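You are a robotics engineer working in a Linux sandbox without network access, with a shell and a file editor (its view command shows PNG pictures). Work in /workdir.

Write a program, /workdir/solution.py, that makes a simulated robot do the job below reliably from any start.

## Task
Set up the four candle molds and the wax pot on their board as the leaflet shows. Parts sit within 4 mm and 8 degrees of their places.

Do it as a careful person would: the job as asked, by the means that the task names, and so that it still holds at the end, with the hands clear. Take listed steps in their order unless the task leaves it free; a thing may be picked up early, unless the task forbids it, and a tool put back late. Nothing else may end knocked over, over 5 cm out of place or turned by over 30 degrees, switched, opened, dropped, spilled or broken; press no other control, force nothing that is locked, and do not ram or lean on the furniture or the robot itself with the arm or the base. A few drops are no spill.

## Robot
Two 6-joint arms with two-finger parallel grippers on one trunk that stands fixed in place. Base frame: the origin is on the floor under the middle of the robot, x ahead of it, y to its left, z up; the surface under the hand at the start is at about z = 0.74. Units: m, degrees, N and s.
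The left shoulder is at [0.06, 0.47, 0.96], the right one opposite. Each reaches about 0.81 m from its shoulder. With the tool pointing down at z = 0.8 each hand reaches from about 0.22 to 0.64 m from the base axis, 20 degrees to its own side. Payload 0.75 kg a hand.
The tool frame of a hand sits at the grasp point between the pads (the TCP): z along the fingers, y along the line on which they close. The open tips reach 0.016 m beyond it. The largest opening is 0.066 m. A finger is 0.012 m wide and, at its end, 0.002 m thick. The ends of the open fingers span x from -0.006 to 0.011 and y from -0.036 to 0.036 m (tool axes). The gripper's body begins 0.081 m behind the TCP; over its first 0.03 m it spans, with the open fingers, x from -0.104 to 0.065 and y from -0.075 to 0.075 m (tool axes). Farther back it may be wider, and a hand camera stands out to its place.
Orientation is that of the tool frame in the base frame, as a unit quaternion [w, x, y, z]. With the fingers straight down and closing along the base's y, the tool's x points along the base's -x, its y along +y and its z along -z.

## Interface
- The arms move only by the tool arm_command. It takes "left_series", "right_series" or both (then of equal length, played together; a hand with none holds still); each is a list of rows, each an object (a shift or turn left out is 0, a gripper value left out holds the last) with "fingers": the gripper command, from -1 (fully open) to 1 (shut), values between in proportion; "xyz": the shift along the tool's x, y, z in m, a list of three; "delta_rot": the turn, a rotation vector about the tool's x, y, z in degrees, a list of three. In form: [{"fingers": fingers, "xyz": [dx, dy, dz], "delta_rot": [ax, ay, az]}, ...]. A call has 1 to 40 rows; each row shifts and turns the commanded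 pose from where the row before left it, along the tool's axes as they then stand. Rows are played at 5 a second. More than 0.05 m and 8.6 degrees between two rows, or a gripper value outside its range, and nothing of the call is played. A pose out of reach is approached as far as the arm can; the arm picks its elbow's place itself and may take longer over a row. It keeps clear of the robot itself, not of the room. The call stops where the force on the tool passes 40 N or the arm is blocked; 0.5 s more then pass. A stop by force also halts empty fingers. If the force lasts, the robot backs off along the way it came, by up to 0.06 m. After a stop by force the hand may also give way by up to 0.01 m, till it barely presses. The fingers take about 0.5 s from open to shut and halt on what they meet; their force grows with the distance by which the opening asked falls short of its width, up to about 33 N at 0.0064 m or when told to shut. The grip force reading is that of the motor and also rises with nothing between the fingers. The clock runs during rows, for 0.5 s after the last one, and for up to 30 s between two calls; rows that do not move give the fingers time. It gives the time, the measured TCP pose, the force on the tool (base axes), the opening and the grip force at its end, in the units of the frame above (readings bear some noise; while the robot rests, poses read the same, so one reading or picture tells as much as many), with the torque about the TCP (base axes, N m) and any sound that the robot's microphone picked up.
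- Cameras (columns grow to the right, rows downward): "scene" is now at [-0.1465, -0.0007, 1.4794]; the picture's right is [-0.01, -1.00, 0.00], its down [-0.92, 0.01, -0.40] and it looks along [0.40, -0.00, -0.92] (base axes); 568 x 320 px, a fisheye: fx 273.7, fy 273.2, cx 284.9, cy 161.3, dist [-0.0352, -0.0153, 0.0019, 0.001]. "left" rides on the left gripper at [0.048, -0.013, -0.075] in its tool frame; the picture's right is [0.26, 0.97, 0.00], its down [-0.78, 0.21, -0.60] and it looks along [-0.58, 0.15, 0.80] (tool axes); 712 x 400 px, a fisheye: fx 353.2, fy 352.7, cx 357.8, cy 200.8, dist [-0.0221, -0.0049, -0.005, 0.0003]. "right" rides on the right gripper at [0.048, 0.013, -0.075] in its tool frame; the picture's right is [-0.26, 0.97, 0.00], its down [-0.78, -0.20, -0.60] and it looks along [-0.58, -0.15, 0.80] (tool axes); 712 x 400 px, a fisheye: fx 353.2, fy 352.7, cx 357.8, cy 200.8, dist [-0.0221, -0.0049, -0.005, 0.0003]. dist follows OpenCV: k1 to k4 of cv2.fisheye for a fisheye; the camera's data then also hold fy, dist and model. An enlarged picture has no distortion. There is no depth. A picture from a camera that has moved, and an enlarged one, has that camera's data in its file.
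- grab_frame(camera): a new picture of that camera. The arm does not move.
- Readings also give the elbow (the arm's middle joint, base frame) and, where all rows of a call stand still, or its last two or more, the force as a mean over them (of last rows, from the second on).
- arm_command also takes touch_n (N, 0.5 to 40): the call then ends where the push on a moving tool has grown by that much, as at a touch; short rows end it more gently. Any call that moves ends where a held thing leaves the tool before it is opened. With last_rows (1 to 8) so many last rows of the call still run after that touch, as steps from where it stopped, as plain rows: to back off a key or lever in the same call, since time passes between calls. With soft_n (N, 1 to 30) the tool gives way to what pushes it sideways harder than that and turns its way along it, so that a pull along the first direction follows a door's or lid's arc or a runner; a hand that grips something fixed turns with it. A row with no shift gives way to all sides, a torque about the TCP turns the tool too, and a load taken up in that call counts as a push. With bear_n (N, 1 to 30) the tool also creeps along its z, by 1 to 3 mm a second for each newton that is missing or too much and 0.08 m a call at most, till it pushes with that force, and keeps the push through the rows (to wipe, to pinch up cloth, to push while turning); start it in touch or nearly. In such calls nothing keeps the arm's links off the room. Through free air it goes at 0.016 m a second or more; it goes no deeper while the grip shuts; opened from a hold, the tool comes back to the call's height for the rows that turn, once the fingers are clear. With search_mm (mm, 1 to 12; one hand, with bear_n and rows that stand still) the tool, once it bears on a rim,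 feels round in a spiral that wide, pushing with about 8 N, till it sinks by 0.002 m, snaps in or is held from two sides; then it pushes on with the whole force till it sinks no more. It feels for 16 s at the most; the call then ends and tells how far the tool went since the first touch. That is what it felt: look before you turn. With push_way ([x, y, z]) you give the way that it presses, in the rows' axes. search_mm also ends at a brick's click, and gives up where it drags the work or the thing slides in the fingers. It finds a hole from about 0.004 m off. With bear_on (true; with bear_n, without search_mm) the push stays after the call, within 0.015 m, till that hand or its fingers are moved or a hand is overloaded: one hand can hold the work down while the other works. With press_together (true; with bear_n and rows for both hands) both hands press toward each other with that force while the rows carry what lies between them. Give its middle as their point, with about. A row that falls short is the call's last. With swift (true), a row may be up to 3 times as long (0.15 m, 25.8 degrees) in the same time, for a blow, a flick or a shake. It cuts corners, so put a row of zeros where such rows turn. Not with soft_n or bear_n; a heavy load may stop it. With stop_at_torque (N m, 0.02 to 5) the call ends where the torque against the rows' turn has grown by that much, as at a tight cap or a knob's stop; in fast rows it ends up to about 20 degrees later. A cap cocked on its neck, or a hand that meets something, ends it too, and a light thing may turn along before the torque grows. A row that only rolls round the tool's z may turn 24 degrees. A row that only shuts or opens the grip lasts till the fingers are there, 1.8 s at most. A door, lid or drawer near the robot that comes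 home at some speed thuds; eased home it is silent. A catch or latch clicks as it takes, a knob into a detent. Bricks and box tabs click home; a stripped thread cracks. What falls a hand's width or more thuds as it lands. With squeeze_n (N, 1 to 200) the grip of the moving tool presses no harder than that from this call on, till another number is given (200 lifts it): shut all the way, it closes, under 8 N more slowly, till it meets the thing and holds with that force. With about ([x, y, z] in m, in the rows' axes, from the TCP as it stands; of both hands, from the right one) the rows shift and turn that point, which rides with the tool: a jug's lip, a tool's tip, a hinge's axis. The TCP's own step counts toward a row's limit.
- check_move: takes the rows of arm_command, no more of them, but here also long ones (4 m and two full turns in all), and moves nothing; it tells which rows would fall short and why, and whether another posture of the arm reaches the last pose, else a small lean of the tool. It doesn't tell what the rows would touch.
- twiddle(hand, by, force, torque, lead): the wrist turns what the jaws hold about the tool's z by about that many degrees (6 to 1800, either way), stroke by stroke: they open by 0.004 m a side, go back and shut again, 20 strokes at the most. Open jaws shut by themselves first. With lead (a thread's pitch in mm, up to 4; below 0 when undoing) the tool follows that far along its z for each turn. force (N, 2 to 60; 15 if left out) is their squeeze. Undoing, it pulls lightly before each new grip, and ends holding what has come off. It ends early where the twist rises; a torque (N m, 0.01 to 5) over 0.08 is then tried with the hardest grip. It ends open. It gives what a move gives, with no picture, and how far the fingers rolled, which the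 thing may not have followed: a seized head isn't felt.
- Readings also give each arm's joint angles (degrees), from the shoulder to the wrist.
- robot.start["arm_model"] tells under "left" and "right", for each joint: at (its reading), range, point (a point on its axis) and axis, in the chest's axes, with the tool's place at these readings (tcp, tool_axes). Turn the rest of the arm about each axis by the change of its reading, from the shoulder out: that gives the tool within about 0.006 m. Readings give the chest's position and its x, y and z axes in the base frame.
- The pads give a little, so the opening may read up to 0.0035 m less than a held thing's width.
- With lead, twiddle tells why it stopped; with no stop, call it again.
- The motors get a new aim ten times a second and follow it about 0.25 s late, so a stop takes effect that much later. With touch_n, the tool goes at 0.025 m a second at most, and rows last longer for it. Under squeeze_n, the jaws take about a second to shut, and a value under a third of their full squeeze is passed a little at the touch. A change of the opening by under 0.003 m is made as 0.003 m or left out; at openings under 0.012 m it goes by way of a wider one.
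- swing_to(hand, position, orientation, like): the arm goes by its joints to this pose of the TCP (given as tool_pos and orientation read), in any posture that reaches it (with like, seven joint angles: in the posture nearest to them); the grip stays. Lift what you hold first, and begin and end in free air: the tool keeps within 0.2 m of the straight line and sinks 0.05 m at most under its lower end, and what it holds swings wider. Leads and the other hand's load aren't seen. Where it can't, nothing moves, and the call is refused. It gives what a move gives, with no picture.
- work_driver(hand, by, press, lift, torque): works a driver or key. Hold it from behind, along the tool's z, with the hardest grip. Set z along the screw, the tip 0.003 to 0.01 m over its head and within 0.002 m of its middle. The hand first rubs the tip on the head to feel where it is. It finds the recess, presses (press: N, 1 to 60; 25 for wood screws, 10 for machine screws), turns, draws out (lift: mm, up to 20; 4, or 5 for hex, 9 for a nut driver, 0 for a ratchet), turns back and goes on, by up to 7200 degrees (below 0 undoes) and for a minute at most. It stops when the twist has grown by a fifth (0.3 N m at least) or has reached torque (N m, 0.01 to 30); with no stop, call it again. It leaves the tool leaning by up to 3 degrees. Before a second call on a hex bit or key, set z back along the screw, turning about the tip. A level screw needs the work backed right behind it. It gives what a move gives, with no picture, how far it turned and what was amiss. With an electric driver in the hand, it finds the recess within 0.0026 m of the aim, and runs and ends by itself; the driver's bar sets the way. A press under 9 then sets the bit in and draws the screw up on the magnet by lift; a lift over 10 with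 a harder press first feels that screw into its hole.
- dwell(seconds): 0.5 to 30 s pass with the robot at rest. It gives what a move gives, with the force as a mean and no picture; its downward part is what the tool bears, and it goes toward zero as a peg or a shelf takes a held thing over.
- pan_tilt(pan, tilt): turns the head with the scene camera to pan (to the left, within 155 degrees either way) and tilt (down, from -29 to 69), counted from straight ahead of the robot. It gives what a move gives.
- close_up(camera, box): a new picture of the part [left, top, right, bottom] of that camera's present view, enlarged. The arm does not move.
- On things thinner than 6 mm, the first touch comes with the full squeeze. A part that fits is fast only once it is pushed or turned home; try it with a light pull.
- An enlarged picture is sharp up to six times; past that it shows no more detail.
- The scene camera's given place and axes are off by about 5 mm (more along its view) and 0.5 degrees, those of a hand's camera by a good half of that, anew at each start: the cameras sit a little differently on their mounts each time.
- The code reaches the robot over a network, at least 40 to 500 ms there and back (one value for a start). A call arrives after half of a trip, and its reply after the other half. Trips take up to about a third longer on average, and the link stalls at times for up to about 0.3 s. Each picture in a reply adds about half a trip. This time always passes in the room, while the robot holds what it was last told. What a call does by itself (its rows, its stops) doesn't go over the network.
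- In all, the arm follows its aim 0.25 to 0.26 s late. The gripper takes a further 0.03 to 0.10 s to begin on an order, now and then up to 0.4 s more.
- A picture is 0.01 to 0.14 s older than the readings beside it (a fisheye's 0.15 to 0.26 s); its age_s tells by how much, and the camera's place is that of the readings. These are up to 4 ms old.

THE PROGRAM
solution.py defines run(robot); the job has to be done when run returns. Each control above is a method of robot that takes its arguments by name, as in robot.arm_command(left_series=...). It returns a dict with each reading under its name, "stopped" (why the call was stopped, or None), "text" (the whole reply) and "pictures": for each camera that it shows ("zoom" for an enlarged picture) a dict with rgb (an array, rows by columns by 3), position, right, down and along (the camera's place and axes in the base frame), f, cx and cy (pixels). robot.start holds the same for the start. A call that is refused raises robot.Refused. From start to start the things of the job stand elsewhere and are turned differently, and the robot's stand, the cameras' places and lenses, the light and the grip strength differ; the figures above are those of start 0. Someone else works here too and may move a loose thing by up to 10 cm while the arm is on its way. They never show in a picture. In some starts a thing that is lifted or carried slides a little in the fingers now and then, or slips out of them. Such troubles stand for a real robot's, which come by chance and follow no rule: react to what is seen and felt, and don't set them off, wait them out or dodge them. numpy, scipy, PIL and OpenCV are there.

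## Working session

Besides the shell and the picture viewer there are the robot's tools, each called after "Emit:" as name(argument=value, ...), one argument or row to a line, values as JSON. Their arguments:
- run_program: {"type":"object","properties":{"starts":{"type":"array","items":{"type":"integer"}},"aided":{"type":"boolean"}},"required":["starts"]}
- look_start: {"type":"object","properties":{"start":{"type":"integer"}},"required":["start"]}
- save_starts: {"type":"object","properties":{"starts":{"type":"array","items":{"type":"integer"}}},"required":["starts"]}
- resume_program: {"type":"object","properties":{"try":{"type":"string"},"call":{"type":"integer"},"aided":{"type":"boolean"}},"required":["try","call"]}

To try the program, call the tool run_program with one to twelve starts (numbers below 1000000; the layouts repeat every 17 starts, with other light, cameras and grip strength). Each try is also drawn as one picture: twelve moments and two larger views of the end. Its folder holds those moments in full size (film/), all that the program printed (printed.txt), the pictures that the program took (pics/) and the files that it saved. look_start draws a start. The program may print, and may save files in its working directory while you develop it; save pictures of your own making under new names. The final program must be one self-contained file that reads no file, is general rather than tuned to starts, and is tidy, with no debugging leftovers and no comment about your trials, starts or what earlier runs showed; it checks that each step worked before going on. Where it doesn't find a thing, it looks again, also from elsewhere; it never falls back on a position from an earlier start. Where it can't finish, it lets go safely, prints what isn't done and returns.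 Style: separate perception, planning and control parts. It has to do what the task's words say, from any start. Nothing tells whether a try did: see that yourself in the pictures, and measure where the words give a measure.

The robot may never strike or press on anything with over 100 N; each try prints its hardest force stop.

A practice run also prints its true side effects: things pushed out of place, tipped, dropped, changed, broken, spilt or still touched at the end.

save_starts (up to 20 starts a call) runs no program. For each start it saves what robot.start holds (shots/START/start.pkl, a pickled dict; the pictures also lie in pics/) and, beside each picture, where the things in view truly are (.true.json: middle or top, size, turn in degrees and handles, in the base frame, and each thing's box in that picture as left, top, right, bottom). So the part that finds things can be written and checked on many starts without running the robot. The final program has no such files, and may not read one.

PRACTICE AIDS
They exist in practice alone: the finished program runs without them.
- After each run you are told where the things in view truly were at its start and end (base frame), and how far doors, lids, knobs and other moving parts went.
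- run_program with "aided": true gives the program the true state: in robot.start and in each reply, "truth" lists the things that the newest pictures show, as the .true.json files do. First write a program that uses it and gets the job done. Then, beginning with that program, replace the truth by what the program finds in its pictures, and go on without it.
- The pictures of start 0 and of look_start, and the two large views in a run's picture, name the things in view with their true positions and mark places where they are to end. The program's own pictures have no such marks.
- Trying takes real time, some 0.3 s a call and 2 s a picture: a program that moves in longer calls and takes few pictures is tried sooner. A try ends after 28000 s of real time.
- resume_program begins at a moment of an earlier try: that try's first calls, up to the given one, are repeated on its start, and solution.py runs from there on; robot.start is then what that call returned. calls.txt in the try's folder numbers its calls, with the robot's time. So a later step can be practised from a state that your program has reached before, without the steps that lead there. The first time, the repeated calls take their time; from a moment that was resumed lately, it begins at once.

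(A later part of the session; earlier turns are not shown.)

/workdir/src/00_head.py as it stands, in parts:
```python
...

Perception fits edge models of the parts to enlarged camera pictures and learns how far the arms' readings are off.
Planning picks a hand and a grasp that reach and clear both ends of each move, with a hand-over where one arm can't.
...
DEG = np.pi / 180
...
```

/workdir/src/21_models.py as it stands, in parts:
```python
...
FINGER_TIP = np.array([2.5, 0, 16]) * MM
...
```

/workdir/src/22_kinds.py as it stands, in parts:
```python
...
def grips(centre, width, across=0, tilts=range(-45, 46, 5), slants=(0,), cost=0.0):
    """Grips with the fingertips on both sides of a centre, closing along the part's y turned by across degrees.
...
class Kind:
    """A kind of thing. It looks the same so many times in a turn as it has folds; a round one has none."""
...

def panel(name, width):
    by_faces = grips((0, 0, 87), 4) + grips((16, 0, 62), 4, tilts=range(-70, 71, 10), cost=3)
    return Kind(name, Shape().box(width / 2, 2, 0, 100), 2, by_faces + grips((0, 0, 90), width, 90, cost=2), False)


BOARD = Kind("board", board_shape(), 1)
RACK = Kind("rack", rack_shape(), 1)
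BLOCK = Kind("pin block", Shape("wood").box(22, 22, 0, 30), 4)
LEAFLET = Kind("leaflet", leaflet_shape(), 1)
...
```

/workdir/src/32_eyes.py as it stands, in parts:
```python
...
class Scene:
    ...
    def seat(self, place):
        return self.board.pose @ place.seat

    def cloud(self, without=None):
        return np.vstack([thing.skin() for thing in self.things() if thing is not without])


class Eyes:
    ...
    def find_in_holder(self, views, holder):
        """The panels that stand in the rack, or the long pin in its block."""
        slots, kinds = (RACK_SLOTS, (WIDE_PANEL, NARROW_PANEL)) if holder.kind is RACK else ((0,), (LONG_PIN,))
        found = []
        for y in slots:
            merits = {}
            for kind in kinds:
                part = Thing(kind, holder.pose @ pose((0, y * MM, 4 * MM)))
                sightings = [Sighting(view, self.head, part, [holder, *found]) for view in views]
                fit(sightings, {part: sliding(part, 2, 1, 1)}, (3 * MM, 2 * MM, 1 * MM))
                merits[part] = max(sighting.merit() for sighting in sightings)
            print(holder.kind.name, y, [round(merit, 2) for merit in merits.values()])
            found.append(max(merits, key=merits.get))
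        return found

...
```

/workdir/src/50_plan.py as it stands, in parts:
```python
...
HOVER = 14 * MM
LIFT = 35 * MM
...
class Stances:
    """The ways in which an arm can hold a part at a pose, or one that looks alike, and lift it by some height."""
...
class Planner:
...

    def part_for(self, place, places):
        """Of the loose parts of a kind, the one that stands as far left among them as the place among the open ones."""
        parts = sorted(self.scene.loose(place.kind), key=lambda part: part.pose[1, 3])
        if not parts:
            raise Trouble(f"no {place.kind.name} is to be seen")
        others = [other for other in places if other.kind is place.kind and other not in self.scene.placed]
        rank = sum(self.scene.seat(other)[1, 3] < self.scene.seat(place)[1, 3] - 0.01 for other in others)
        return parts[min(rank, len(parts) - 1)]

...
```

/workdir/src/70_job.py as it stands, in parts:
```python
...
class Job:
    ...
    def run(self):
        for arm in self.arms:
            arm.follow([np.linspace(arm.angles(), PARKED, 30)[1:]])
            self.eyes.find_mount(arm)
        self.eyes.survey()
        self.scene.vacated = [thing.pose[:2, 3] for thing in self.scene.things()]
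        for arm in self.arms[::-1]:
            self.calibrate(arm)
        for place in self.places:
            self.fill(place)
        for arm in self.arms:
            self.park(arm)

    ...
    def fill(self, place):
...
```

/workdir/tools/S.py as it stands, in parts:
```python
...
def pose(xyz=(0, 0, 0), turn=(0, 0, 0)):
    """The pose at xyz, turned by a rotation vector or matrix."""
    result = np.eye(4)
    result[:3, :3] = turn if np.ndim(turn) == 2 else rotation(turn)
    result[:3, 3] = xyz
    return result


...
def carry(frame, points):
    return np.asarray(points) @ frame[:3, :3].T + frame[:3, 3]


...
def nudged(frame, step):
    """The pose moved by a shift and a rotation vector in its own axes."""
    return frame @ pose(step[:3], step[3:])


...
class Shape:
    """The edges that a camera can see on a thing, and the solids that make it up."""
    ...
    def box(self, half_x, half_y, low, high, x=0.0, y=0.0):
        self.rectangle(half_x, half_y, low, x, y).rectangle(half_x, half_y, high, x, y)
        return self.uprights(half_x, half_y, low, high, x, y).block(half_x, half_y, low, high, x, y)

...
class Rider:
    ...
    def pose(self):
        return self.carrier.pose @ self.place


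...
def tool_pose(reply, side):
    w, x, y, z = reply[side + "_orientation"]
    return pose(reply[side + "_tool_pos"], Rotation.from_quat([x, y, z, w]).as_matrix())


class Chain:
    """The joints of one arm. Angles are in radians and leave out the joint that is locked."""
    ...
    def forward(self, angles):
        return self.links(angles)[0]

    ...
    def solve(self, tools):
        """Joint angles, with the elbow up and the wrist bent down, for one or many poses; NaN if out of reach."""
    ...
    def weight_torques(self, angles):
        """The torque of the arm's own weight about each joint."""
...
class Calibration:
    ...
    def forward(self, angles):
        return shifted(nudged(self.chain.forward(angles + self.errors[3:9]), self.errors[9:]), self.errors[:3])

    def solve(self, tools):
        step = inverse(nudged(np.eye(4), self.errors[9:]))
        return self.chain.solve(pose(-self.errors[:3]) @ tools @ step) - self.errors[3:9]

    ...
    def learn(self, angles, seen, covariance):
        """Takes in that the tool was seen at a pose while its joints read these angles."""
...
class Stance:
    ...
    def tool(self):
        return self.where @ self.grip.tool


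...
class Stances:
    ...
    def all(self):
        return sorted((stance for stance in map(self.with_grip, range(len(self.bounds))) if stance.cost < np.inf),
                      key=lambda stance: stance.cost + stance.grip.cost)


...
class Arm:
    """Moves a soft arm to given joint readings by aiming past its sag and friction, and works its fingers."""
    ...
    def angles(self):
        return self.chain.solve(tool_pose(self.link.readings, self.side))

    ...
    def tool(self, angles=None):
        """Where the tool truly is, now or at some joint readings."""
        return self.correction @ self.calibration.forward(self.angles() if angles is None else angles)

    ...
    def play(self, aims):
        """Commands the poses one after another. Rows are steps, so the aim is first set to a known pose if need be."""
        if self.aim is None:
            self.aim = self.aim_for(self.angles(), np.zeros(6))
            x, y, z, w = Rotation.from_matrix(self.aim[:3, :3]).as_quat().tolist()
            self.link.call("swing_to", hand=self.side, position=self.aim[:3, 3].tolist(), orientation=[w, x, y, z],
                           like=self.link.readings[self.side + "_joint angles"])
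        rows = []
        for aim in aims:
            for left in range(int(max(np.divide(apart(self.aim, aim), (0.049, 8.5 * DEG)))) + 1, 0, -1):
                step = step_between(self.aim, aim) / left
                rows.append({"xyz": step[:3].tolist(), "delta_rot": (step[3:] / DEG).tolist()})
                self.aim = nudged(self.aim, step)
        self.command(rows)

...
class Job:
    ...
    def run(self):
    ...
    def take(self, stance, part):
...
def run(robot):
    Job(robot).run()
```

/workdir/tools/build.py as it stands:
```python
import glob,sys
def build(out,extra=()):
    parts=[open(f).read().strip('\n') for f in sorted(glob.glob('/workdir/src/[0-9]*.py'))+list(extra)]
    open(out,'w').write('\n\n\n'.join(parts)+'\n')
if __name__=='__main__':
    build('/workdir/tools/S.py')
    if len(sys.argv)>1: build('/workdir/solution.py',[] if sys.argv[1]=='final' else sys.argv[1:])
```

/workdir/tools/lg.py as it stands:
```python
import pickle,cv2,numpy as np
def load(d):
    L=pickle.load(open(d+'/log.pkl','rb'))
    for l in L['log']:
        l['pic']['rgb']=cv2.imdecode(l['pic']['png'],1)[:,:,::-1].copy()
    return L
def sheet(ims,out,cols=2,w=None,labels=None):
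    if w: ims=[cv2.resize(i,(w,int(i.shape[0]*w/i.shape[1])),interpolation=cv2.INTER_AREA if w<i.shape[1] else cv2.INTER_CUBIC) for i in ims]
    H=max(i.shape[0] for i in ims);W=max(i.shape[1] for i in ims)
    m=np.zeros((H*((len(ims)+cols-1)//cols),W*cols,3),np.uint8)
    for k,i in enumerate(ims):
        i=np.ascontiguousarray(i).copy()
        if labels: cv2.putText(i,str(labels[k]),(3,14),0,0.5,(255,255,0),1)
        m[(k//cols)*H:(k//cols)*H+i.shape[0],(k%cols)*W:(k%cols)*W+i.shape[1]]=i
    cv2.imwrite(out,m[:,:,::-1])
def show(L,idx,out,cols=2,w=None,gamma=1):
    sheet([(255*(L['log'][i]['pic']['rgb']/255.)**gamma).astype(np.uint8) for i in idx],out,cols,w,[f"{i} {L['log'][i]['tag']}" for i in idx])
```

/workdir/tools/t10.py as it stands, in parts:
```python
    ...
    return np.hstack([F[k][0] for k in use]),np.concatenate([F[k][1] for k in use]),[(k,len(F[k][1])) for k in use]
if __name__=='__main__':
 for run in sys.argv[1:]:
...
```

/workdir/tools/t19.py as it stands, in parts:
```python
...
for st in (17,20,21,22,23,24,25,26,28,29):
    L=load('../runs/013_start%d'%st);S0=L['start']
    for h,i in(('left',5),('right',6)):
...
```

```bash
cd /workdir/tools; cat > dry.py <<'E'
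from ba import *
import sys,time,pickle,os
class Fake:
    Refused=RuntimeError
    def __init__(s,start,pics):
        s.start=start;s.pics=pics;s.ch={h:Chain(start,h) for h in('left','right')}
        s.q={h:s.ch[h].solve(tool_pose(start,h)) for h in s.ch};s.aim={};s.t=0;s.w={h:0.066 for h in s.ch};s.n=0;s.held=0
    def rep(s):
        r={'stopped':None};s.n+=1
        for h in s.ch:
            T=s.ch[h].forward(s.q[h]);x,y,z,w=Rotation.from_matrix(T[:3,:3]).as_quat()
            r[h+'_tool_pos']=T[:3,3];r[h+'_orientation']=[w,x,y,z];r[h+'_width']=s.w[h]
        return r
    def go(s,h):
        u=s.ch[h].solve(s.aim[h]);assert np.isfinite(u).all(),'aim out of reach'
        g=s.ch[h].weight_torques(s.q[h]);b=Arm.FRICTION+Arm.LOADED_FRICTION*abs(g);c=u+Arm.SOFTNESS*g
        s.q[h]=np.clip(s.q[h],c-b,c+b)
    def swing_to(s,hand,position,orientation,like):
        w,x,y,z=orientation;s.aim[hand]=pose(position,Rotation.from_quat([x,y,z,w]).as_matrix());s.go(hand);return s.rep()
    def arm_command(s,**k):
        for n,rows in k.items():
            h=n[:-7];s.t+=0.8+0.2*len(rows)
            for r in rows:
                if 'fingers' in r: s.w[h]=0.033*(1-r['fingers']) or s.held
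                if 'xyz' in r: s.aim[h]=nudged(s.aim[h],np.r_[r['xyz'],np.array(r['delta_rot'])*DEG]);s.go(h)
        return s.rep()
    def pan_tilt(s,**k): return s.rep()
    def grab_frame(s,camera): return {'pictures':{'scene':s.pics.pop(0)}}
    def close_up(s,camera,box): return {'pictures':{'zoom':s.pics.pop(0)}}
def desc(st):
    T=st.tool();q=st.arm.calibration.solve(T)/DEG
    g=st.grip.tool;c=carry(g,FINGER_TIP)*1e3
    return '%s ln%2.0f e%3.0f c%4.1f'%(st.arm.side[0],np.arccos(-T[2,2])/DEG,q[2],st.cost)
def dry(start,pics,name,verbose):
    f=Fake(start,pics);J=Job(f)
    J.eyes.find_mount=lambda a:None
    def cal(arm): arm.calibration.learn(arm.angles(),arm.tool(),np.eye(6)*1e-9);return True
    J.eyes.calibrate=cal;J.eyes.find_part=lambda *a:None;J.eyes.check_load=lambda *a:None;J.eyes.watch=lambda a,s,p,*x:[1]*len(p)
    co=J.close_on
    def close_on(arm,grip,part): f.held=grip.width;co(arm,grip,part)
    J.close_on=close_on;pl=J.planner.plan
    def plan(part,place):
        t=time.time();p=pl(part,place);g=p.put.grip
        if verbose or p.meeting or not p.arrives or p.take.cost+p.put.cost+g.cost>9:
            print('  %-14s'%part.kind.name,desc(p.take),'|',desc(p.put),'w%.0f g%.1f'%(g.width*1e3,g.cost),'AIR '+desc(p.meeting[0])+' '+desc(p.meeting[1]) if p.meeting else '' if p.arrives else 'TABLE',"%.1fs"%(time.time()-t))
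        return p
    J.planner.plan=plan;t=time.time();print(name)
    try: J.run()
    except Trouble as e: print('  TROUBLE',e)
    print('  calls',f.n,'time',round(f.t),'cpu',round(time.time()-t))
    return J
if __name__=='__main__':
  for st in map(int,sys.argv[2:]):
    L=load('../runs/013_start%d'%st);dry(L['start'],[l['pic'] for l in L['log'][:4]],st,int(sys.argv[1]))
E
export OMP_NUM_THREADS=1 OPENBLAS_NUM_THREADS=1; python3 dry.py 1 17 28 2>&1 | tail -70
```

```text
17
rack -63 [np.float64(0.53), np.float64(0.63)]
rack -21 [np.float64(0.64), np.float64(0.54)]
rack 21 [np.float64(0.53), np.float64(0.56)]
rack 63 [np.float64(0.57), np.float64(0.53)]
pin block 0 [np.float64(0.68)]
  floor seal     l ln 0 e 89 c 0.0 | l ln 0 e 73 c 1.0 w49 g0.0  0.1s
  wide panel     l ln 0 e 89 c 0.0 | l ln 0 e 62 c 0.0 w4 g0.0  0.0s
  wide panel     l ln 0 e 94 c 0.0 | l ln 0 e 78 c 0.0 w4 g0.0  0.0s
  narrow panel   l ln 0 e 85 c 0.0 | l ln 0 e 64 c 0.0 w4 g0.0  0.0s
  narrow panel   l ln 0 e 92 c 0.0 | l ln 0 e 77 c 0.0 w4 g0.0  0.0s
  collar         l ln 5 e112 c 0.1 | l ln 5 e 52 c 0.4 w25 g0.0  0.0s
  bridge         l ln 0 e109 c 0.2 | l ln 0 e 69 c 2.2 w16 g0.0  0.1s
  long wick pin  l ln 4 e138 c 0.2 | l ln 5 e 64 c 0.0 w14 g0.0  0.0s
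  votive mold    r ln40 e 73 c 3.1 | r ln40 e 37 c 4.4 w45 g0.0  0.0s
  votive mold    r ln25 e113 c 1.4 | r ln25 e 36 c 1.5 w45 g0.0  0.0s
  votive mold    r ln15 e 80 c 0.4 | r ln15 e 42 c 0.4 w45 g0.0  0.0s
  short wick pin l ln 5 e 65 c 0.0 | l ln 5 e 52 c 0.0 w4 g0.0  0.0s
  short wick pin l ln20 e 39 c 0.9 | l ln20 e 57 c 0.9 w4 g0.0  0.0s
  short wick pin r ln15 e107 c 0.5 | r ln15 e 40 c 0.9 w4 g0.0  0.0s
  wick bar       l ln 0 e 75 c 0.0 | l ln 0 e 45 c 0.6 w58 g2.0  0.1s
  wick bar       r ln35 e 93 c 2.0 | r ln35 e 34 c 6.3 w16 g0.0  0.0s
  wick bar       r ln25 e 93 c 1.0 | r ln25 e 42 c 1.8 w58 g2.0  0.1s
  wax pot        r ln 5 e124 c 0.6 | r ln 5 e 41 c 0.3 w55 g0.0  0.0s
  calls 356 time 910 cpu 23
28
rack -63 [np.float64(0.55), np.float64(0.69)]
rack -21 [np.float64(0.63), np.float64(0.5)]
rack 21 [np.float64(0.54), np.float64(0.57)]
rack 63 [np.float64(0.55), np.float64(0.43)]
pin block 0 [np.float64(0.64)]
  floor seal     r ln15 e 52 c 0.4 | r ln15 e 36 c 2.9 w49 g0.0  0.1s
  wide panel     l ln30 e 71 c 1.5 | r ln40 e 35 c 4.0 w4 g3.0 AIR l ln30 e 87 c 0.0 r ln40 e 54 c 0.0 0.6s
  TROUBLE no hand can bring the wide panel to its place
  calls 65 time 221 cpu 18
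```

```bash
cd /workdir; python3 - <<'E'
s=open('src/50_plan.py').read()
s=s.replace('''    def part_for(self, place, places):''','''    def next_place(self, places):
        """The open place of the leaflet's earliest unfinished step that lies farthest off, or None."""
        still_open = [place for place in places if place not in self.scene.placed]
        return max((place for place in still_open if place.kind is still_open[0].kind),
                   key=lambda place: round(self.scene.seat(place)[0, 3] / 0.03), default=None)

    def part_for(self, place, places):''')
open('src/50_plan.py','w').write(s)
s=open('src/70_job.py').read()
s=s.replace('''        for place in self.places:
            self.fill(place)
''','''        while place := self.planner.next_place(self.places):
            self.fill(place)
''')
open('src/70_job.py','w').write(s)
s=open('src/32_eyes.py').read()
s=s.replace('''            print(holder.kind.name, y, [round(merit, 2) for merit in merits.values()])\n''','')
open('src/32_eyes.py','w').write(s)
E
cd tools; python3 build.py; cat > t20.py <<'E'
from dry import *
L=load('../runs/013_start28');J=dry(L['start'],[l['pic'] for l in L['log'][:4]],28,1)
place=J.planner.next_place(J.places);part=J.planner.part_for(place,J.places);k=part.kind;cloud=J.scene.cloud(part)
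print(J.scene.seat(place)[:3,3])
for arm,where,lift in((J.arms[0],part.pose,LIFT),(J.arms[1],J.scene.seat(place),max(place.gates)+HOVER)):
    st=Stances(arm,k,where,lift,cloud)
    print(np.isfinite(st.bounds).sum(),[(desc(s),round(s.grip.width*1e3),(carry(s.grip.tool,FINGER_TIP)*1e3).round().tolist()) for s in st.all()[:40:2]])
E
export OMP_NUM_THREADS=1 OPENBLAS_NUM_THREADS=1; python3 t20.py
```

```text
28
  floor seal     r ln15 e 52 c 0.4 | r ln15 e 36 c 2.9 w49 g0.0  0.0s
  TROUBLE no hand can bring the wide panel to its place
  calls 37 time 142 cpu 13
[ 0.629 -0.12   0.748]
76 [('l ln 1 e106 c 0.0', 4, [0.0, 0.0, 87.0]), ('l ln 5 e102 c 0.0', 4, [0.0, 0.0, 87.0]), ('l ln 5 e111 c 0.0', 4, [0.0, 0.0, 87.0]), ('l ln10 e 97 c 0.2', 4, [0.0, 0.0, 87.0]), ('l ln15 e 92 c 0.4', 4, [0.0, 0.0, 87.0]), ('l ln10 e116 c 0.4', 4, [0.0, 0.0, 87.0]), ('l ln20 e 87 c 0.7', 4, [0.0, 0.0, 87.0]), ('l ln25 e 82 c 1.0', 4, [0.0, 0.0, 87.0]), ('l ln15 e120 c 1.4', 4, [0.0, 0.0, 87.0]), ('l ln30 e 77 c 1.5', 4, [0.0, 0.0, 87.0]), ('l ln 1 e107 c 0.0', 59, [0.0, 0.0, 90.0]), ('l ln 5 e106 c 0.0', 59, [0.0, 0.0, 90.0]), ('l ln 5 e106 c 0.0', 59, [0.0, 0.0, 90.0]), ('l ln10 e105 c 0.2', 59, [0.0, 0.0, 90.0]), ('l ln10 e105 c 0.2', 59, [0.0, 0.0, 90.0]), ('l ln35 e 72 c 2.3', 4, [0.0, 0.0, 87.0]), ('l ln15 e104 c 0.4', 59, [0.0, 0.0, 90.0]), ('l ln15 e105 c 0.4', 59, [0.0, 0.0, 90.0]), ('l ln20 e103 c 0.7', 59, [0.0, 0.0, 90.0]), ('l ln20 e103 c 0.8', 59, [0.0, 0.0, 90.0])]
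16 [('r ln30 e 51 c 1.5', 59, [0.0, 0.0, 90.0]), ('r ln25 e 39 c 1.5', 59, [0.0, 0.0, 90.0]), ('r ln35 e 59 c 2.6', 59, [0.0, 0.0, 90.0]), ('r ln25 e 43 c 3.3', 59, [0.0, 0.0, 90.0]), ('r ln30 e 53 c 3.3', 59, [0.0, 0.0, 90.0]), ('r ln35 e 61 c 4.2', 59, [0.0, 0.0, 90.0]), ('r ln40 e 66 c 4.8', 59, [0.0, 0.0, 90.0]), ('r ln40 e 67 c 6.1', 59, [0.0, 0.0, 90.0])]
```

```bash
cd /workdir; python3 - <<'E'
s=open('src/22_kinds.py').read()
a=s.index('def panel('); b=s.index('BOARD = Kind')
s=s[:a]+'''def panel(name, width):
    steep = range(-70, 71, 10)
    by_faces = grips((0, 0, 87), 4) + grips((16, 0, 62), 4, tilts=steep, cost=3)
    by_edges = grips((0, 0, 90), width, 90, cost=2) + grips((0, 0, 62), width, 90, steep, cost=4)
    return Kind(name, Shape().box(width / 2, 2, 0, 100), 2, by_faces + by_edges, False)


'''+s[b:]
open('src/22_kinds.py','w').write(s)
E
cd tools; python3 build.py; export OMP_NUM_THREADS=1 OPENBLAS_NUM_THREADS=1; (python3 dry.py 0 28 20 22 23 24 > /tmp/a.txt 2>&1 &  python3 dry.py 0 21 25 26 29 > /tmp/b.txt 2>&1; wait); cat /tmp/a.txt /tmp/b.txt
```

```text
28
  wide panel     l ln50 e107 c 4.8 | r ln25 e 43 c 3.4 w59 g2.0 AIR l ln50 e 69 c 0.0 r ln25 e 79 c 0.0 0.9s
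  wide panel     l ln30 e 71 c 1.5 | r ln40 e 35 c 4.0 w4 g3.0 AIR l ln30 e 87 c 0.0 r ln40 e 54 c 0.0 0.6s
  narrow panel   l ln40 e 59 c 3.9 | r ln25 e 51 c 5.3 w4 g0.0 AIR l ln40 e 53 c 0.0 r ln25 e 96 c 0.0 0.4s
  narrow panel   l ln50 e137 c 9.4 | r ln20 e 50 c 2.8 w4 g0.0 AIR l ln50 e 61 c 0.0 r ln20 e 57 c 0.0 0.6s
  collar         l ln 0 e 83 c 0.0 | l ln 0 e 90 c 0.0 w25 g0.0 TABLE 0.2s
  bridge         l ln10 e130 c 1.2 | l ln10 e 64 c 0.2 w16 g0.0 TABLE 1.4s
  bridge         r ln23 e 61 c 0.9 | r ln23 e 32 c 8.4 w16 g7.6  1.1s
  long wick pin  l ln60 e102 c 6.0 | r ln30 e 56 c 2.9 w14 g0.0 AIR l ln60 e 66 c 0.0 r ln30 e 85 c 0.0 1.8s
  votive mold    r ln45 e 57 c 3.6 | r ln45 e 58 c 6.2 w45 g0.0  0.3s
  wick bar       r ln 0 e 72 c 0.0 | r ln 0 e 49 c 0.0 w16 g0.0 TABLE 1.0s
  wick bar       r ln35 e104 c 4.8 | r ln35 e 33 c 6.5 w16 g0.0  0.1s
  wax pot        r ln 0 e105 c 0.0 | r ln 0 e 74 c 0.0 w55 g0.0 TABLE 0.7s
  calls 529 time 1508 cpu 54
20
  TROUBLE no wide panel is to be seen
  calls 46 time 152 cpu 15
22
  calls 317 time 833 cpu 30
23
  votive mold    r ln 0 e105 c 0.0 | r ln 0 e 53 c 0.0 w45 g0.0 TABLE 0.6s
  votive mold    r ln10 e 43 c 0.2 | r ln10 e 69 c 0.2 w45 g0.0 TABLE 0.2s
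  wick bar       r ln 0 e 67 c 0.0 | r ln 0 e 53 c 0.0 w16 g0.0 TABLE 2.1s
  wick bar       r ln15 e 36 c 0.8 | r ln15 e 51 c 0.4 w58 g2.0 TABLE 1.4s
  wick bar       r ln 0 e 45 c 0.0 | r ln 0 e 53 c 0.0 w16 g0.0 TABLE 1.4s
  calls 391 time 1075 cpu 39
24
  TROUBLE no wide panel is to be seen
  calls 48 time 167 cpu 15
21
  wide panel     l ln25 e 92 c 1.8 | r ln40 e 69 c 3.3 w4 g3.0 AIR l ln25 e 96 c 0.0 r ln40 e 53 c 0.0 1.3s
  wide panel     l ln25 e101 c 2.8 | r ln40 e 86 c 3.4 w4 g3.0 AIR l ln25 e 96 c 0.0 r ln40 e 53 c 0.0 1.8s
  narrow panel   l ln50 e 82 c 4.9 | r ln25 e 60 c 7.2 w49 g2.0 AIR l ln50 e 69 c 0.0 r ln25 e 79 c 0.0 1.6s
  narrow panel   l ln50 e108 c 9.2 | r ln10 e 62 c 0.2 w4 g0.0 AIR l ln50 e 64 c 0.0 r ln10 e 64 c 0.0 1.5s
  collar         l ln 5 e 85 c 0.0 | l ln 5 e 51 c 0.0 w25 g0.0 TABLE 0.2s
  bridge         l ln15 e 92 c 0.4 | l ln15 e 38 c 0.7 w16 g0.0 TABLE 2.6s
  long wick pin  l ln59 e 94 c 5.9 | r ln20 e 59 c 0.9 w14 g0.0 AIR l ln40 e 91 c 0.0 r ln40 e 53 c 0.0 3.0s
  votive mold    r ln45 e 65 c 3.5 | r ln45 e 47 c 5.9 w45 g0.0  0.7s
  votive mold    r ln30 e 88 c 1.8 | r ln30 e 37 c 7.4 w45 g0.0  0.3s
  votive mold    r ln 0 e 94 c 0.0 | r ln 0 e 63 c 0.0 w45 g0.0 TABLE 0.3s
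  TROUBLE no hand can bring the wick bar to its place
  calls 414 time 1181 cpu 53
25
  TROUBLE no wide panel is to be seen
  calls 47 time 172 cpu 15
26
  TROUBLE no narrow panel is to be seen
  calls 81 time 251 cpu 18
29
  calls 361 time 921 cpu 30
```

```bash
cd /workdir; wc -l src/* tools/*.py; cat tools/build.py; cat src/00_head.py src/10_geometry.py src/20_shape.py
```

```text
    19 src/00_head.py
    98 src/10_geometry.py
   121 src/20_shape.py
   107 src/21_models.py
    99 src/22_kinds.py
   294 src/30_view.py
    97 src/31_search.py
   174 src/32_eyes.py
   117 src/40_kin.py
   262 src/50_plan.py
   129 src/60_control.py
   162 src/70_job.py
  1701 tools/S.py
    64 tools/ba.py
     7 tools/build.py
    54 tools/dry.py
    30 tools/exp2.py
    24 tools/exp3.py
    41 tools/exp4.py
    25 tools/exp5.py
    20 tools/exp6.py
    20 tools/exp7.py
    49 tools/exp_head.py
    17 tools/lg.py
    15 tools/mont.py
    17 tools/t1.py
    44 tools/t10.py
    12 tools/t11.py
    12 tools/t12.py
    14 tools/t13.py
    23 tools/t14.py
    42 tools/t15.py
    30 tools/t16.py
    18 tools/t17.py
     9 tools/t18.py
    14 tools/t19.py
    36 tools/t2.py
     7 tools/t20.py
    35 tools/t3.py
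    69 tools/t4.py
    17 tools/t5.py
    25 tools/t6.py
    41 tools/t7.py
    23 tools/t8.py
    15 tools/t9.py
  4249 total
import glob,sys
def build(out,extra=()):
    parts=[open(f).read().strip('\n') for f in sorted(glob.glob('/workdir/src/[0-9]*.py'))+list(extra)]
    open(out,'w').write('\n\n\n'.join(parts)+'\n')
if __name__=='__main__':
    build('/workdir/tools/S.py')
    if len(sys.argv)>1: build('/workdir/solution.py',[] if sys.argv[1]=='final' else sys.argv[1:])
"""Sets up the candle mold set on its board, step by step as its leaflet shows.

Perception fits edge models of the parts to enlarged camera pictures and learns how far the arms' readings are off.
Planning picks a hand and a grasp that reach and clear both ends of each move, with a hand-over where one arm can't.
Control steers the soft arms by their joint readings and sets the parts down under the eye of the cameras.
Lengths are in metres; a pose is a 4 x 4 matrix; a part's own frame has its origin in the middle of its foot.
"""
import itertools
from dataclasses import dataclass
from functools import cached_property, lru_cache

import cv2
import numpy as np
from scipy.spatial import ConvexHull, KDTree
from scipy.spatial.transform import Rotation

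MM = 0.001
DEG = np.pi / 180
TABLE_Z = 0.74
# ======================================================================================================================
# Geometry
# ======================================================================================================================


def rotation(vector):
    return cv2.Rodrigues(np.array(vector, float))[0]


def pose(xyz=(0, 0, 0), turn=(0, 0, 0)):
    """The pose at xyz, turned by a rotation vector or matrix."""
    result = np.eye(4)
    result[:3, :3] = turn if np.ndim(turn) == 2 else rotation(turn)
    result[:3, 3] = xyz
    return result


def upright(x, y, z, yaw=0.0):
    return pose((x, y, z), (0, 0, yaw))


def inverse(frame):
    return pose(-frame[:3, :3].T @ frame[:3, 3], frame[:3, :3].T)


def carry(frame, points):
    return np.asarray(points) @ frame[:3, :3].T + frame[:3, 3]


def shifted(frame, xyz):
    """The pose moved along the base's axes."""
    return pose(xyz) @ frame


def raised(frame, height):
    return shifted(frame, (0, 0, height))


def nudged(frame, step):
    """The pose moved by a shift and a rotation vector in its own axes."""
    return frame @ pose(step[:3], step[3:])


def step_between(start, end):
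    """The step that nudges start into end."""
    change = inverse(start) @ end
    return np.concatenate([change[:3, 3], Rotation.from_matrix(change[:3, :3]).as_rotvec()])


def apart(first, second):
    """Distance and angle between two poses."""
    step = step_between(first, second)
    return np.linalg.norm(step[:3]), np.linalg.norm(step[3:])


def yaw_of(frame):
    return np.arctan2(frame[1, 0], frame[0, 0])


def lean_of(frame):
    return np.arccos(np.clip(frame[2, 2], -1, 1))


def wrapped(angle, period=2 * np.pi):
    return (angle + period / 2) % period - period / 2


def unit(vectors):
    return vectors / (np.linalg.norm(vectors, axis=-1, keepdims=True) + 1e-12)


def spread(shift, turn):
    """Standard deviations of a pose, from millimetres and degrees (one value or three of each)."""
    return np.concatenate([np.ones(3) * shift * MM, np.ones(3) * turn * DEG])


class Convex:
    """A convex solid, kept as its bounding planes."""

    def __init__(self, corners):
        hull = ConvexHull(corners)
        planes = hull.equations[np.unique(hull.equations.round(6), axis=0, return_index=True)[1]]
        self.normals, self.offsets = planes[:, :3], planes[:, 3]
        self.corners = np.asarray(corners, float)[hull.vertices]
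        self.faces = np.asarray(corners, float)[hull.simplices]

    def distance(self, points):
        """How far the points lie outside; near corners this is less than the true distance."""
        return (self.normals @ np.atleast_2d(points).T + self.offsets[:, None]).max(axis=0)

    def hides(self, eye, points, margin):
        """Which lines of sight from the eye to the points enter the solid, grown by the margin."""
        at_eye = self.normals @ eye + self.offsets - margin
        rate = self.normals @ (points - eye).T
        crossing = -at_eye[:, None] / np.where(np.abs(rate) < 1e-12, 1e-12, rate)
        enters = np.where(rate < 0, crossing, 0).max(axis=0)
        leaves = np.where(rate >= 0, crossing, 1).min(axis=0)
        return (enters > 0) & (enters < np.minimum(leaves, 1))
# ======================================================================================================================
# Models of the things (their measures are in millimetres)
# ======================================================================================================================


class Shape:
    """The edges that a camera can see on a thing, and the solids that make it up."""

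    def __init__(self, colour=None, spacing=1.5):
        self.colour, self.spacing = colour, spacing
        self.points, self.tangents = np.zeros((0, 3)), np.zeros((0, 3))
        self.rounds, self.solids = np.zeros((0, 8)), []

    def samples(self, points, tangents):
        self.points = np.vstack([self.points, points * MM])
        self.tangents = np.vstack([self.tangents, unit(np.broadcast_to(tangents, points.shape))])
        return self

    def line(self, start, end):
        start, end = np.array(start, float), np.array(end, float)
        length = np.linalg.norm(end - start)
        inset = min(0.25, 1.2 / length)
        fractions = np.linspace(inset, 1 - inset, max(3, round(length / self.spacing)))
        return self.samples(start + fractions[:, None] * (end - start), end - start)

    def loop(self, corners):
        for start, end in zip(corners, np.roll(corners, -1, axis=0)):
            self.line(start, end)
        return self

    def rectangle(self, half_x, half_y, z, x=0.0, y=0.0):
        return self.loop([(x + i * half_x, y + j * half_y, z) for i, j in QUADRANTS])

    def circle(self, radius, z, x=0.0):
        angles = np.linspace(0, 2 * np.pi, max(16, round(2 * np.pi * radius / self.spacing)), endpoint=False)
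        cos, sin, zero = np.cos(angles), np.sin(angles), 0 * angles
        return self.samples(np.c_[x + radius * cos, radius * sin, zero + z], np.c_[-sin, cos, zero])

    def solid(self, corners):
        self.solids.append(Convex(np.array(corners, float) * MM))
        return self

    def block(self, half_x, half_y, low, high, x=0.0, y=0.0):
        return self.solid([(x + i * half_x, y + j * half_y, z) for i, j in QUADRANTS for z in (low, high)])

    def uprights(self, half_x, half_y, low, high, x=0.0, y=0.0):
        for i, j in QUADRANTS:
            self.line((x + i * half_x, y + j * half_y, low), (x + i * half_x, y + j * half_y, high))
        return self

    def box(self, half_x, half_y, low, high, x=0.0, y=0.0):
        self.rectangle(half_x, half_y, low, x, y).rectangle(half_x, half_y, high, x, y)
        return self.uprights(half_x, half_y, low, high, x, y).block(half_x, half_y, low, high, x, y)

    def rod(self, start, end, radius, end_radius=None):
        """A round solid, whose two outline edges depend on where it is seen from."""
        start, end, end_radius = np.array(start, float), np.array(end, float), end_radius or radius
        length, axis = np.linalg.norm(end - start), unit(end - start)
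        flare = (end_radius - radius) / length
        for way in np.arange(1.5, length - 1.4, self.spacing):
            self.rounds = np.vstack([self.rounds, (*(start + way * axis) * MM, *axis, (radius + way * flare) * MM, flare)])
        across = np.linalg.svd(axis[None])[2][1:]
        angles = np.linspace(0, 2 * np.pi, 24 if radius > 5 else 8, endpoint=False)
        ring = np.c_[np.cos(angles), np.sin(angles)] @ across
        return self.solid(np.vstack([start + radius * ring, end + end_radius * ring]))

    def cylinder(self, radius, low, high, top_radius=None):
        self.circle(radius, low).circle(top_radius or radius, high)
        return self.rod((0, 0, low), (0, 0, high), radius, top_radius)

    def edges(self, eye, most=10 ** 4):
        """Points and tangents of the edges that the thing doesn't hide itself from an eye in its frame."""
        centres, axes, radii, flares = np.split(self.rounds, (3, 6, 7), axis=1)
        along = ((eye - centres) * axes).sum(axis=1, keepdims=True)
        out = eye - centres - along * axes
        cos = np.clip((radii + flares * along) / (np.linalg.norm(out, axis=1, keepdims=True) + 1e-9), -1, 1)
        points, tangents, sideways = [self.points], [self.tangents], np.abs(cos[:, 0]) < 0.95
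        for side in (-1, 1):
            radial = cos * unit(out) + side * np.sqrt(1 - cos ** 2) * np.cross(axes, unit(out))
            points.append((centres + radii * radial)[sideways])
            tangents.append(unit(axes + flares * radial)[sideways])
        every = sum(map(len, points)) // most + 1
        points, tangents = np.vstack(points)[::every], np.vstack(tangents)[::every]
        seen = ~self.hides(eye, points, -0.15 * MM)
        return points[seen], tangents[seen]

    def hides(self, eye, points, margin):
        hidden = np.zeros(len(points), bool)
        for solid in self.solids:
            hidden |= solid.hides(eye, points, margin)
        return hidden

    def distance(self, points):
        return np.min([solid.distance(points) for solid in self.solids], axis=0)

    @cached_property
    def corners(self):
        return np.vstack([solid.corners for solid in self.solids])

    @cached_property
    def size(self):
        return np.ptp(self.corners, axis=0)

    @cached_property
    def middle(self):
        return (self.corners.min(axis=0) + self.corners.max(axis=0)) / 2

    @cached_property
    def skin(self):
        """Points all over the surface, some millimetres apart."""
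        stride = np.clip(self.size.max() / 20, 3 * MM, 10 * MM)
        points = [self.corners, self.points]
        for face in np.vstack([solid.faces for solid in self.solids]):
            count = int(np.linalg.norm(face - np.roll(face, 1, axis=0), axis=1).max() / stride) + 1
            i, j = np.tril_indices(count + 1)
            points.append(np.c_[count - i, i - j, j] @ face / count)
        points = np.vstack(points)
        return points[np.unique((points / stride).round(), axis=0, return_index=True)[1]]


QUADRANTS = ((1, 1), (-1, 1), (-1, -1), (1, -1))
```

```bash
cd /workdir; cat src/21_models.py src/22_kinds.py
```

```text
# Hue range in degrees and saturation range, after white balance on the table.
COLOURS = {"wood": ((15, 48), (0.25, 1)), "green": ((80, 160), (0.2, 1)), "red": ((-15, 18), (0.45, 1)),
           "blue": ((190, 235), (0.3, 1)), "brass": ((32, 58), (0.4, 1)), "brown": ((5, 38), (0.2, 1))}

BOARD_TOP, BOARD_FLOOR = 28, 8
PILLAR_X, POCKET_XS, POT_X = -150, (-62, 6, 74), 152
RACK_SLOTS = (-63, -21, 21, 63)
FINGER_TIP = np.array([2.5, 0, 16]) * MM


def board_shape():
    shape = Shape("wood", 2.5).rectangle(200, 50, BOARD_TOP).rectangle(200, 50, 2).block(200, 50, 0, BOARD_TOP - 1.2)
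    shape.spacing = 1.8
    shape.rectangle(30.6, 30.6, BOARD_TOP, PILLAR_X).rectangle(29.6, 29.6, BOARD_TOP - 1, PILLAR_X)
    shape.rectangle(24.95, 24.95, BOARD_TOP - 0.3, PILLAR_X)
    for side in (-1, 1):
        shape.rectangle(5.55, 20, BOARD_TOP + 0.15, PILLAR_X + side * 38.5)
    for x in POCKET_XS:
        shape.circle(22.1, BOARD_TOP, x)
    return shape.circle(28.4, BOARD_TOP, POT_X)


def rack_shape():
    shape, ends = Shape("wood", 2.0), [-99] + [y + side * 2.5 for y in RACK_SLOTS for side in (-1, 1)] + [81]
    for low, high in zip(ends[::2], ends[1::2]):
        shape.rectangle(37.5, (high - low) / 2, 23, 0, (high + low) / 2)
    return shape.rectangle(37.5, 90, 0, 0, -9).uprights(37.5, 90, 0, 23, 0, -9).block(37.5, 90, 0, 22.5, 0, -9)


def leaflet_shape():
    sheet = [(0, -211, 0), (0, 211, 0), (150, 211, 260), (150, -211, 260)]
    return Shape(None, 6).loop(sheet).solid(sheet + [(150, -211, 0), (150, 211, 0)])


def with_funnel(shape, top):
    return shape.rectangle(5.3, 5.3, top).rectangle(2.5, 2.5, top - 2.8)


def seal_shape():
    return with_funnel(Shape("red", 1.2).box(24.6, 24.6, 0, 15).rectangle(23.6, 23.6, 16), 16)


def collar_shape():
    shape = Shape("green", 1.5).rectangle(34.5, 34.5, 0).rectangle(34.5, 34.5, 14).uprights(34.5, 34.5, 0, 14)
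    shape.rectangle(23.5, 23.5, 14)
    for side in (-1, 1):
        shape.block(34.5, 5.5, 0, 14, 0, side * 29).block(5.5, 34.5, 0, 14, side * 29, 0)
    for i, j in QUADRANTS:
        for half_x, half_y, x, y in ((5, 2, i * 29.5, j * 10.5), (2, 5, j * 10.5, i * 29.5)):
            shape.rectangle(half_x, half_y, 23.3, x, y).uprights(half_x, half_y, 14, 23.3, x, y)
            shape.block(half_x, half_y, 14, 23.3, x, y)
    return shape


def beam_shape(colour, half):
    """The bridge or a wick bar: a beam on two low feet, with a hole for the pin."""
    shape = Shape(colour, 1.2).rectangle(half, 8, 18).uprights(half, 8, 0, 18).block(half, 8, 4, 18)
    for side in (-1, 1):
        shape.line((5 - half, side * 8, 4), (half - 5, side * 8, 4))
        shape.rectangle(2.5, 8, 0, side * (half - 2.5)).block(2.5, 8, 0, 5, side * (half - 2.5))
    return with_funnel(shape, 18)


def long_pin_shape():
    return Shape(None, 1.2).rod((0, 0, 0), (0, 0, 99), 2).cylinder(7, 99, 113).circle(5, 115)


def short_pin_shape():
    return Shape("brass", 1.2).cylinder(17, 0, 2).rod((0, 0, 2), (0, 0, 79), 2).circle(2, 79)


def with_handle(shape):
    bends = ((27, 0, 61.4), (47.6, 0, 60.5), (47.6, 0, 31.4), (27, 0, 27.2))
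    for start, end in zip(bends, bends[1:]):
        shape.rod(start, end, 2.6)
    return shape


def finger_edges(width):
    """The outline of both fingers as the hand's own camera sees them when they are wide open."""
    shape = Shape(None, 1.0)
    for side in (-1, 1):
        gap, mirror = np.array([0, width / MM / 2, 0]), np.array([1, side, 1])
        for start, end in (((7.4, 0, 16), (-2.4, 0, 16)), ((-2.4, 0, 16), (-18.1, 4.35, -28)),
                           ((7.4, 2.28, 16), (14.8, 17.7, -20))):
            shape.line((gap + start) * mirror, (gap + end) * mirror)
    return shape


@lru_cache(maxsize=None)
def fingers_shape(width):
    blade = [(x, y, 16) for x in (-2.4, 7.4) for y in (0, 2.3)] + [(x, y, -41) for x in (-23, 19.5) for y in (5.3, 26.5)]
    root = [(x, y, z) for x, z in ((-23, -41), (20, -40), (28, -46), (28, -56), (21, -76), (-28, -76), (-28, -56))
            for y in (5, 27)]
    shape = Shape()
    for side, piece in itertools.product((-1, 1), (blade, root)):
        shape.solid((np.array(piece) + (0, width / MM / 2, 0)) * (1, side, 1))
    return shape


@lru_cache(maxsize=None)
def hand_shape(width):
    """The fingers at an opening, and with a little to spare the rail, the camera, the motor and the wrist."""
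    shape = Shape()
    shape.solids += fingers_shape(width).solids
    shape.block(35, 81, -116, -72).block(21, 34, -104, -62, 50)
    return shape.block(47, 32, -154, -87, -63).block(40, 40, -239, -112)
DOWN = pose(turn=np.diag([-1.0, 1.0, -1.0]))
WIDEST = 66 * MM


@dataclass(eq=False)
class Grip:
    """A way to hold a part: the tool's pose in the part's frame, the width held and the opening to come and go with."""
    tool: np.ndarray
    width: float
    opening: float
    cost: float


def grips(centre, width, across=0, tilts=range(-45, 46, 5), slants=(0,), cost=0.0):
    """Grips with the fingertips on both sides of a centre, closing along the part's y turned by across degrees.

    The hand is tilted about the line on which it closes, and perhaps slanted a little out of that line.
    """
    opening = min(WIDEST, (width + 14) * MM)
    return [Grip(pose(np.array(centre) * MM, (0, 0, (across + flip) * DEG)) @ DOWN @ pose(turn=(slant * DEG, 0, 0))
                 @ pose(turn=(0, tilt * DEG, 0)) @ pose(-FINGER_TIP), width * MM, opening, cost + (slant / 4) ** 2)
            for flip, tilt, slant in itertools.product((0, 180), tilts, slants)]


@dataclass(eq=False)
class Kind:
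    """A kind of thing. It looks the same so many times in a turn as it has folds; a round one has none."""
    name: str
    shape: Shape
    folds: int
    grips: list = ()
    stands: bool = True

    def __post_init__(self):
        self.grips = [grip for grip in self.grips if
                      hand_shape(round(grip.opening, 3)).distance(carry(inverse(grip.tool), self.shape.skin)).min() > 2 * MM]

    def alike(self, where):
        """The poses in which the thing looks as it does in this one."""
        count = self.folds or 24
        return np.array([where @ pose(turn=(0, 0, 2 * np.pi * i / count)) for i in range(count)])


def panel(name, width):
    steep = range(-70, 71, 10)
    by_faces = grips((0, 0, 87), 4) + grips((16, 0, 62), 4, tilts=steep, cost=3)
    by_edges = grips((0, 0, 90), width, 90, cost=2) + grips((0, 0, 62), width, 90, steep, cost=4)
    return Kind(name, Shape().box(width / 2, 2, 0, 100), 2, by_faces + by_edges, False)


BOARD = Kind("board", board_shape(), 1)
RACK = Kind("rack", rack_shape(), 1)
BLOCK = Kind("pin block", Shape("wood").box(22, 22, 0, 30), 4)
LEAFLET = Kind("leaflet", leaflet_shape(), 1)
SEAL = Kind("floor seal", seal_shape(), 4, grips((0, 0, 8), 49.2))
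WIDE_PANEL, NARROW_PANEL = panel("wide panel", 59), panel("narrow panel", 49)
COLLAR = Kind("collar", collar_shape(), 4, grips((29.5, 0, 18.5), 25, tilts=range(-35, 36, 5)))
BRIDGE = Kind("bridge", beam_shape("green", 40), 2, grips((0, 0, 11), 16, slants=(0, -6, 6, -11, 11)))
LONG_PIN = Kind("long wick pin", long_pin_shape(), 0,
                grips((0, 0, 106), 14) + grips((0, 0, 86), 4, tilts=range(-80, 81, 10), cost=3), False)
MOLD = Kind("votive mold", Shape().cylinder(20.6, 0.5, 50, 23).circle(20.1, 50), 0, grips((0, 0, 38), 45))
SHORT_PIN = Kind("short wick pin", short_pin_shape(), 0, grips((0, 0, 68), 4))
BAR = Kind("wick bar", beam_shape("brown", 29), 2, grips((0, 0, 11), 16) + grips((0, 0, 11), 58, 90, cost=2))
POT = Kind("wax pot", with_handle(Shape("blue").cylinder(27.4, 1.3, 70).circle(24.3, 70)), 1,
           grips((0, 0, 54), 54.8) + grips((0, 0, 54), 54.8, 30, cost=0.5) + grips((0, 0, 54), 54.8, -30, cost=0.5))
HANDLE, POT_BODY = with_handle(Shape("blue", 1.0)), Shape().cylinder(27.4, 0, 70)


@dataclass(eq=False)
class Place:
    """Where a part belongs in the board's frame.

    The gates are the heights above that seat at which it enters something on its way down, each with the places
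    of the parts that it has to fit there.
    """
    kind: Kind
    seat: np.ndarray
    gates: dict


def leaflet_steps():
    """The places of all parts, in the leaflet's order."""
    def add(kind, x, y, z, yaw, gates):
        places.append(Place(kind, upright(x * MM, y * MM, z * MM, yaw * DEG), {h * MM: on for h, on in gates.items()}))
        return places[-1]

    places = []
    seal = add(SEAL, PILLAR_X, 0, BOARD_TOP, 0, {6: []})
    wide = [add(WIDE_PANEL, PILLAR_X, y, BOARD_FLOOR, 0, {36: [seal], 20: []}) for y in (27.3, -27.3)]
    narrow = [add(NARROW_PANEL, PILLAR_X + x, 0, BOARD_FLOOR, 90, {100: wide, 20: []}) for x in (27.3, -27.3)]
    collar = add(COLLAR, PILLAR_X, 0, 98, 0, {10: wide + narrow})
    bridge = add(BRIDGE, PILLAR_X, 0, 108, 0, {13: [collar]})
    add(LONG_PIN, PILLAR_X, 0, 34, 0, {92: [bridge], 10: []})
    molds = [add(MOLD, x, 0, BOARD_FLOOR, 0, {20: []}) for x in POCKET_XS]
    pins = [add(SHORT_PIN, x, 0, 10, 0, {48: [mold]}) for x, mold in zip(POCKET_XS, molds)]
    for x, mold, pin in zip(POCKET_XS, molds, pins):
        add(BAR, x, 0, 54, 90, {32: [pin], 4: [mold]})
    add(POT, POT_X, 0, BOARD_FLOOR, 0, {20: []})
    return places
```

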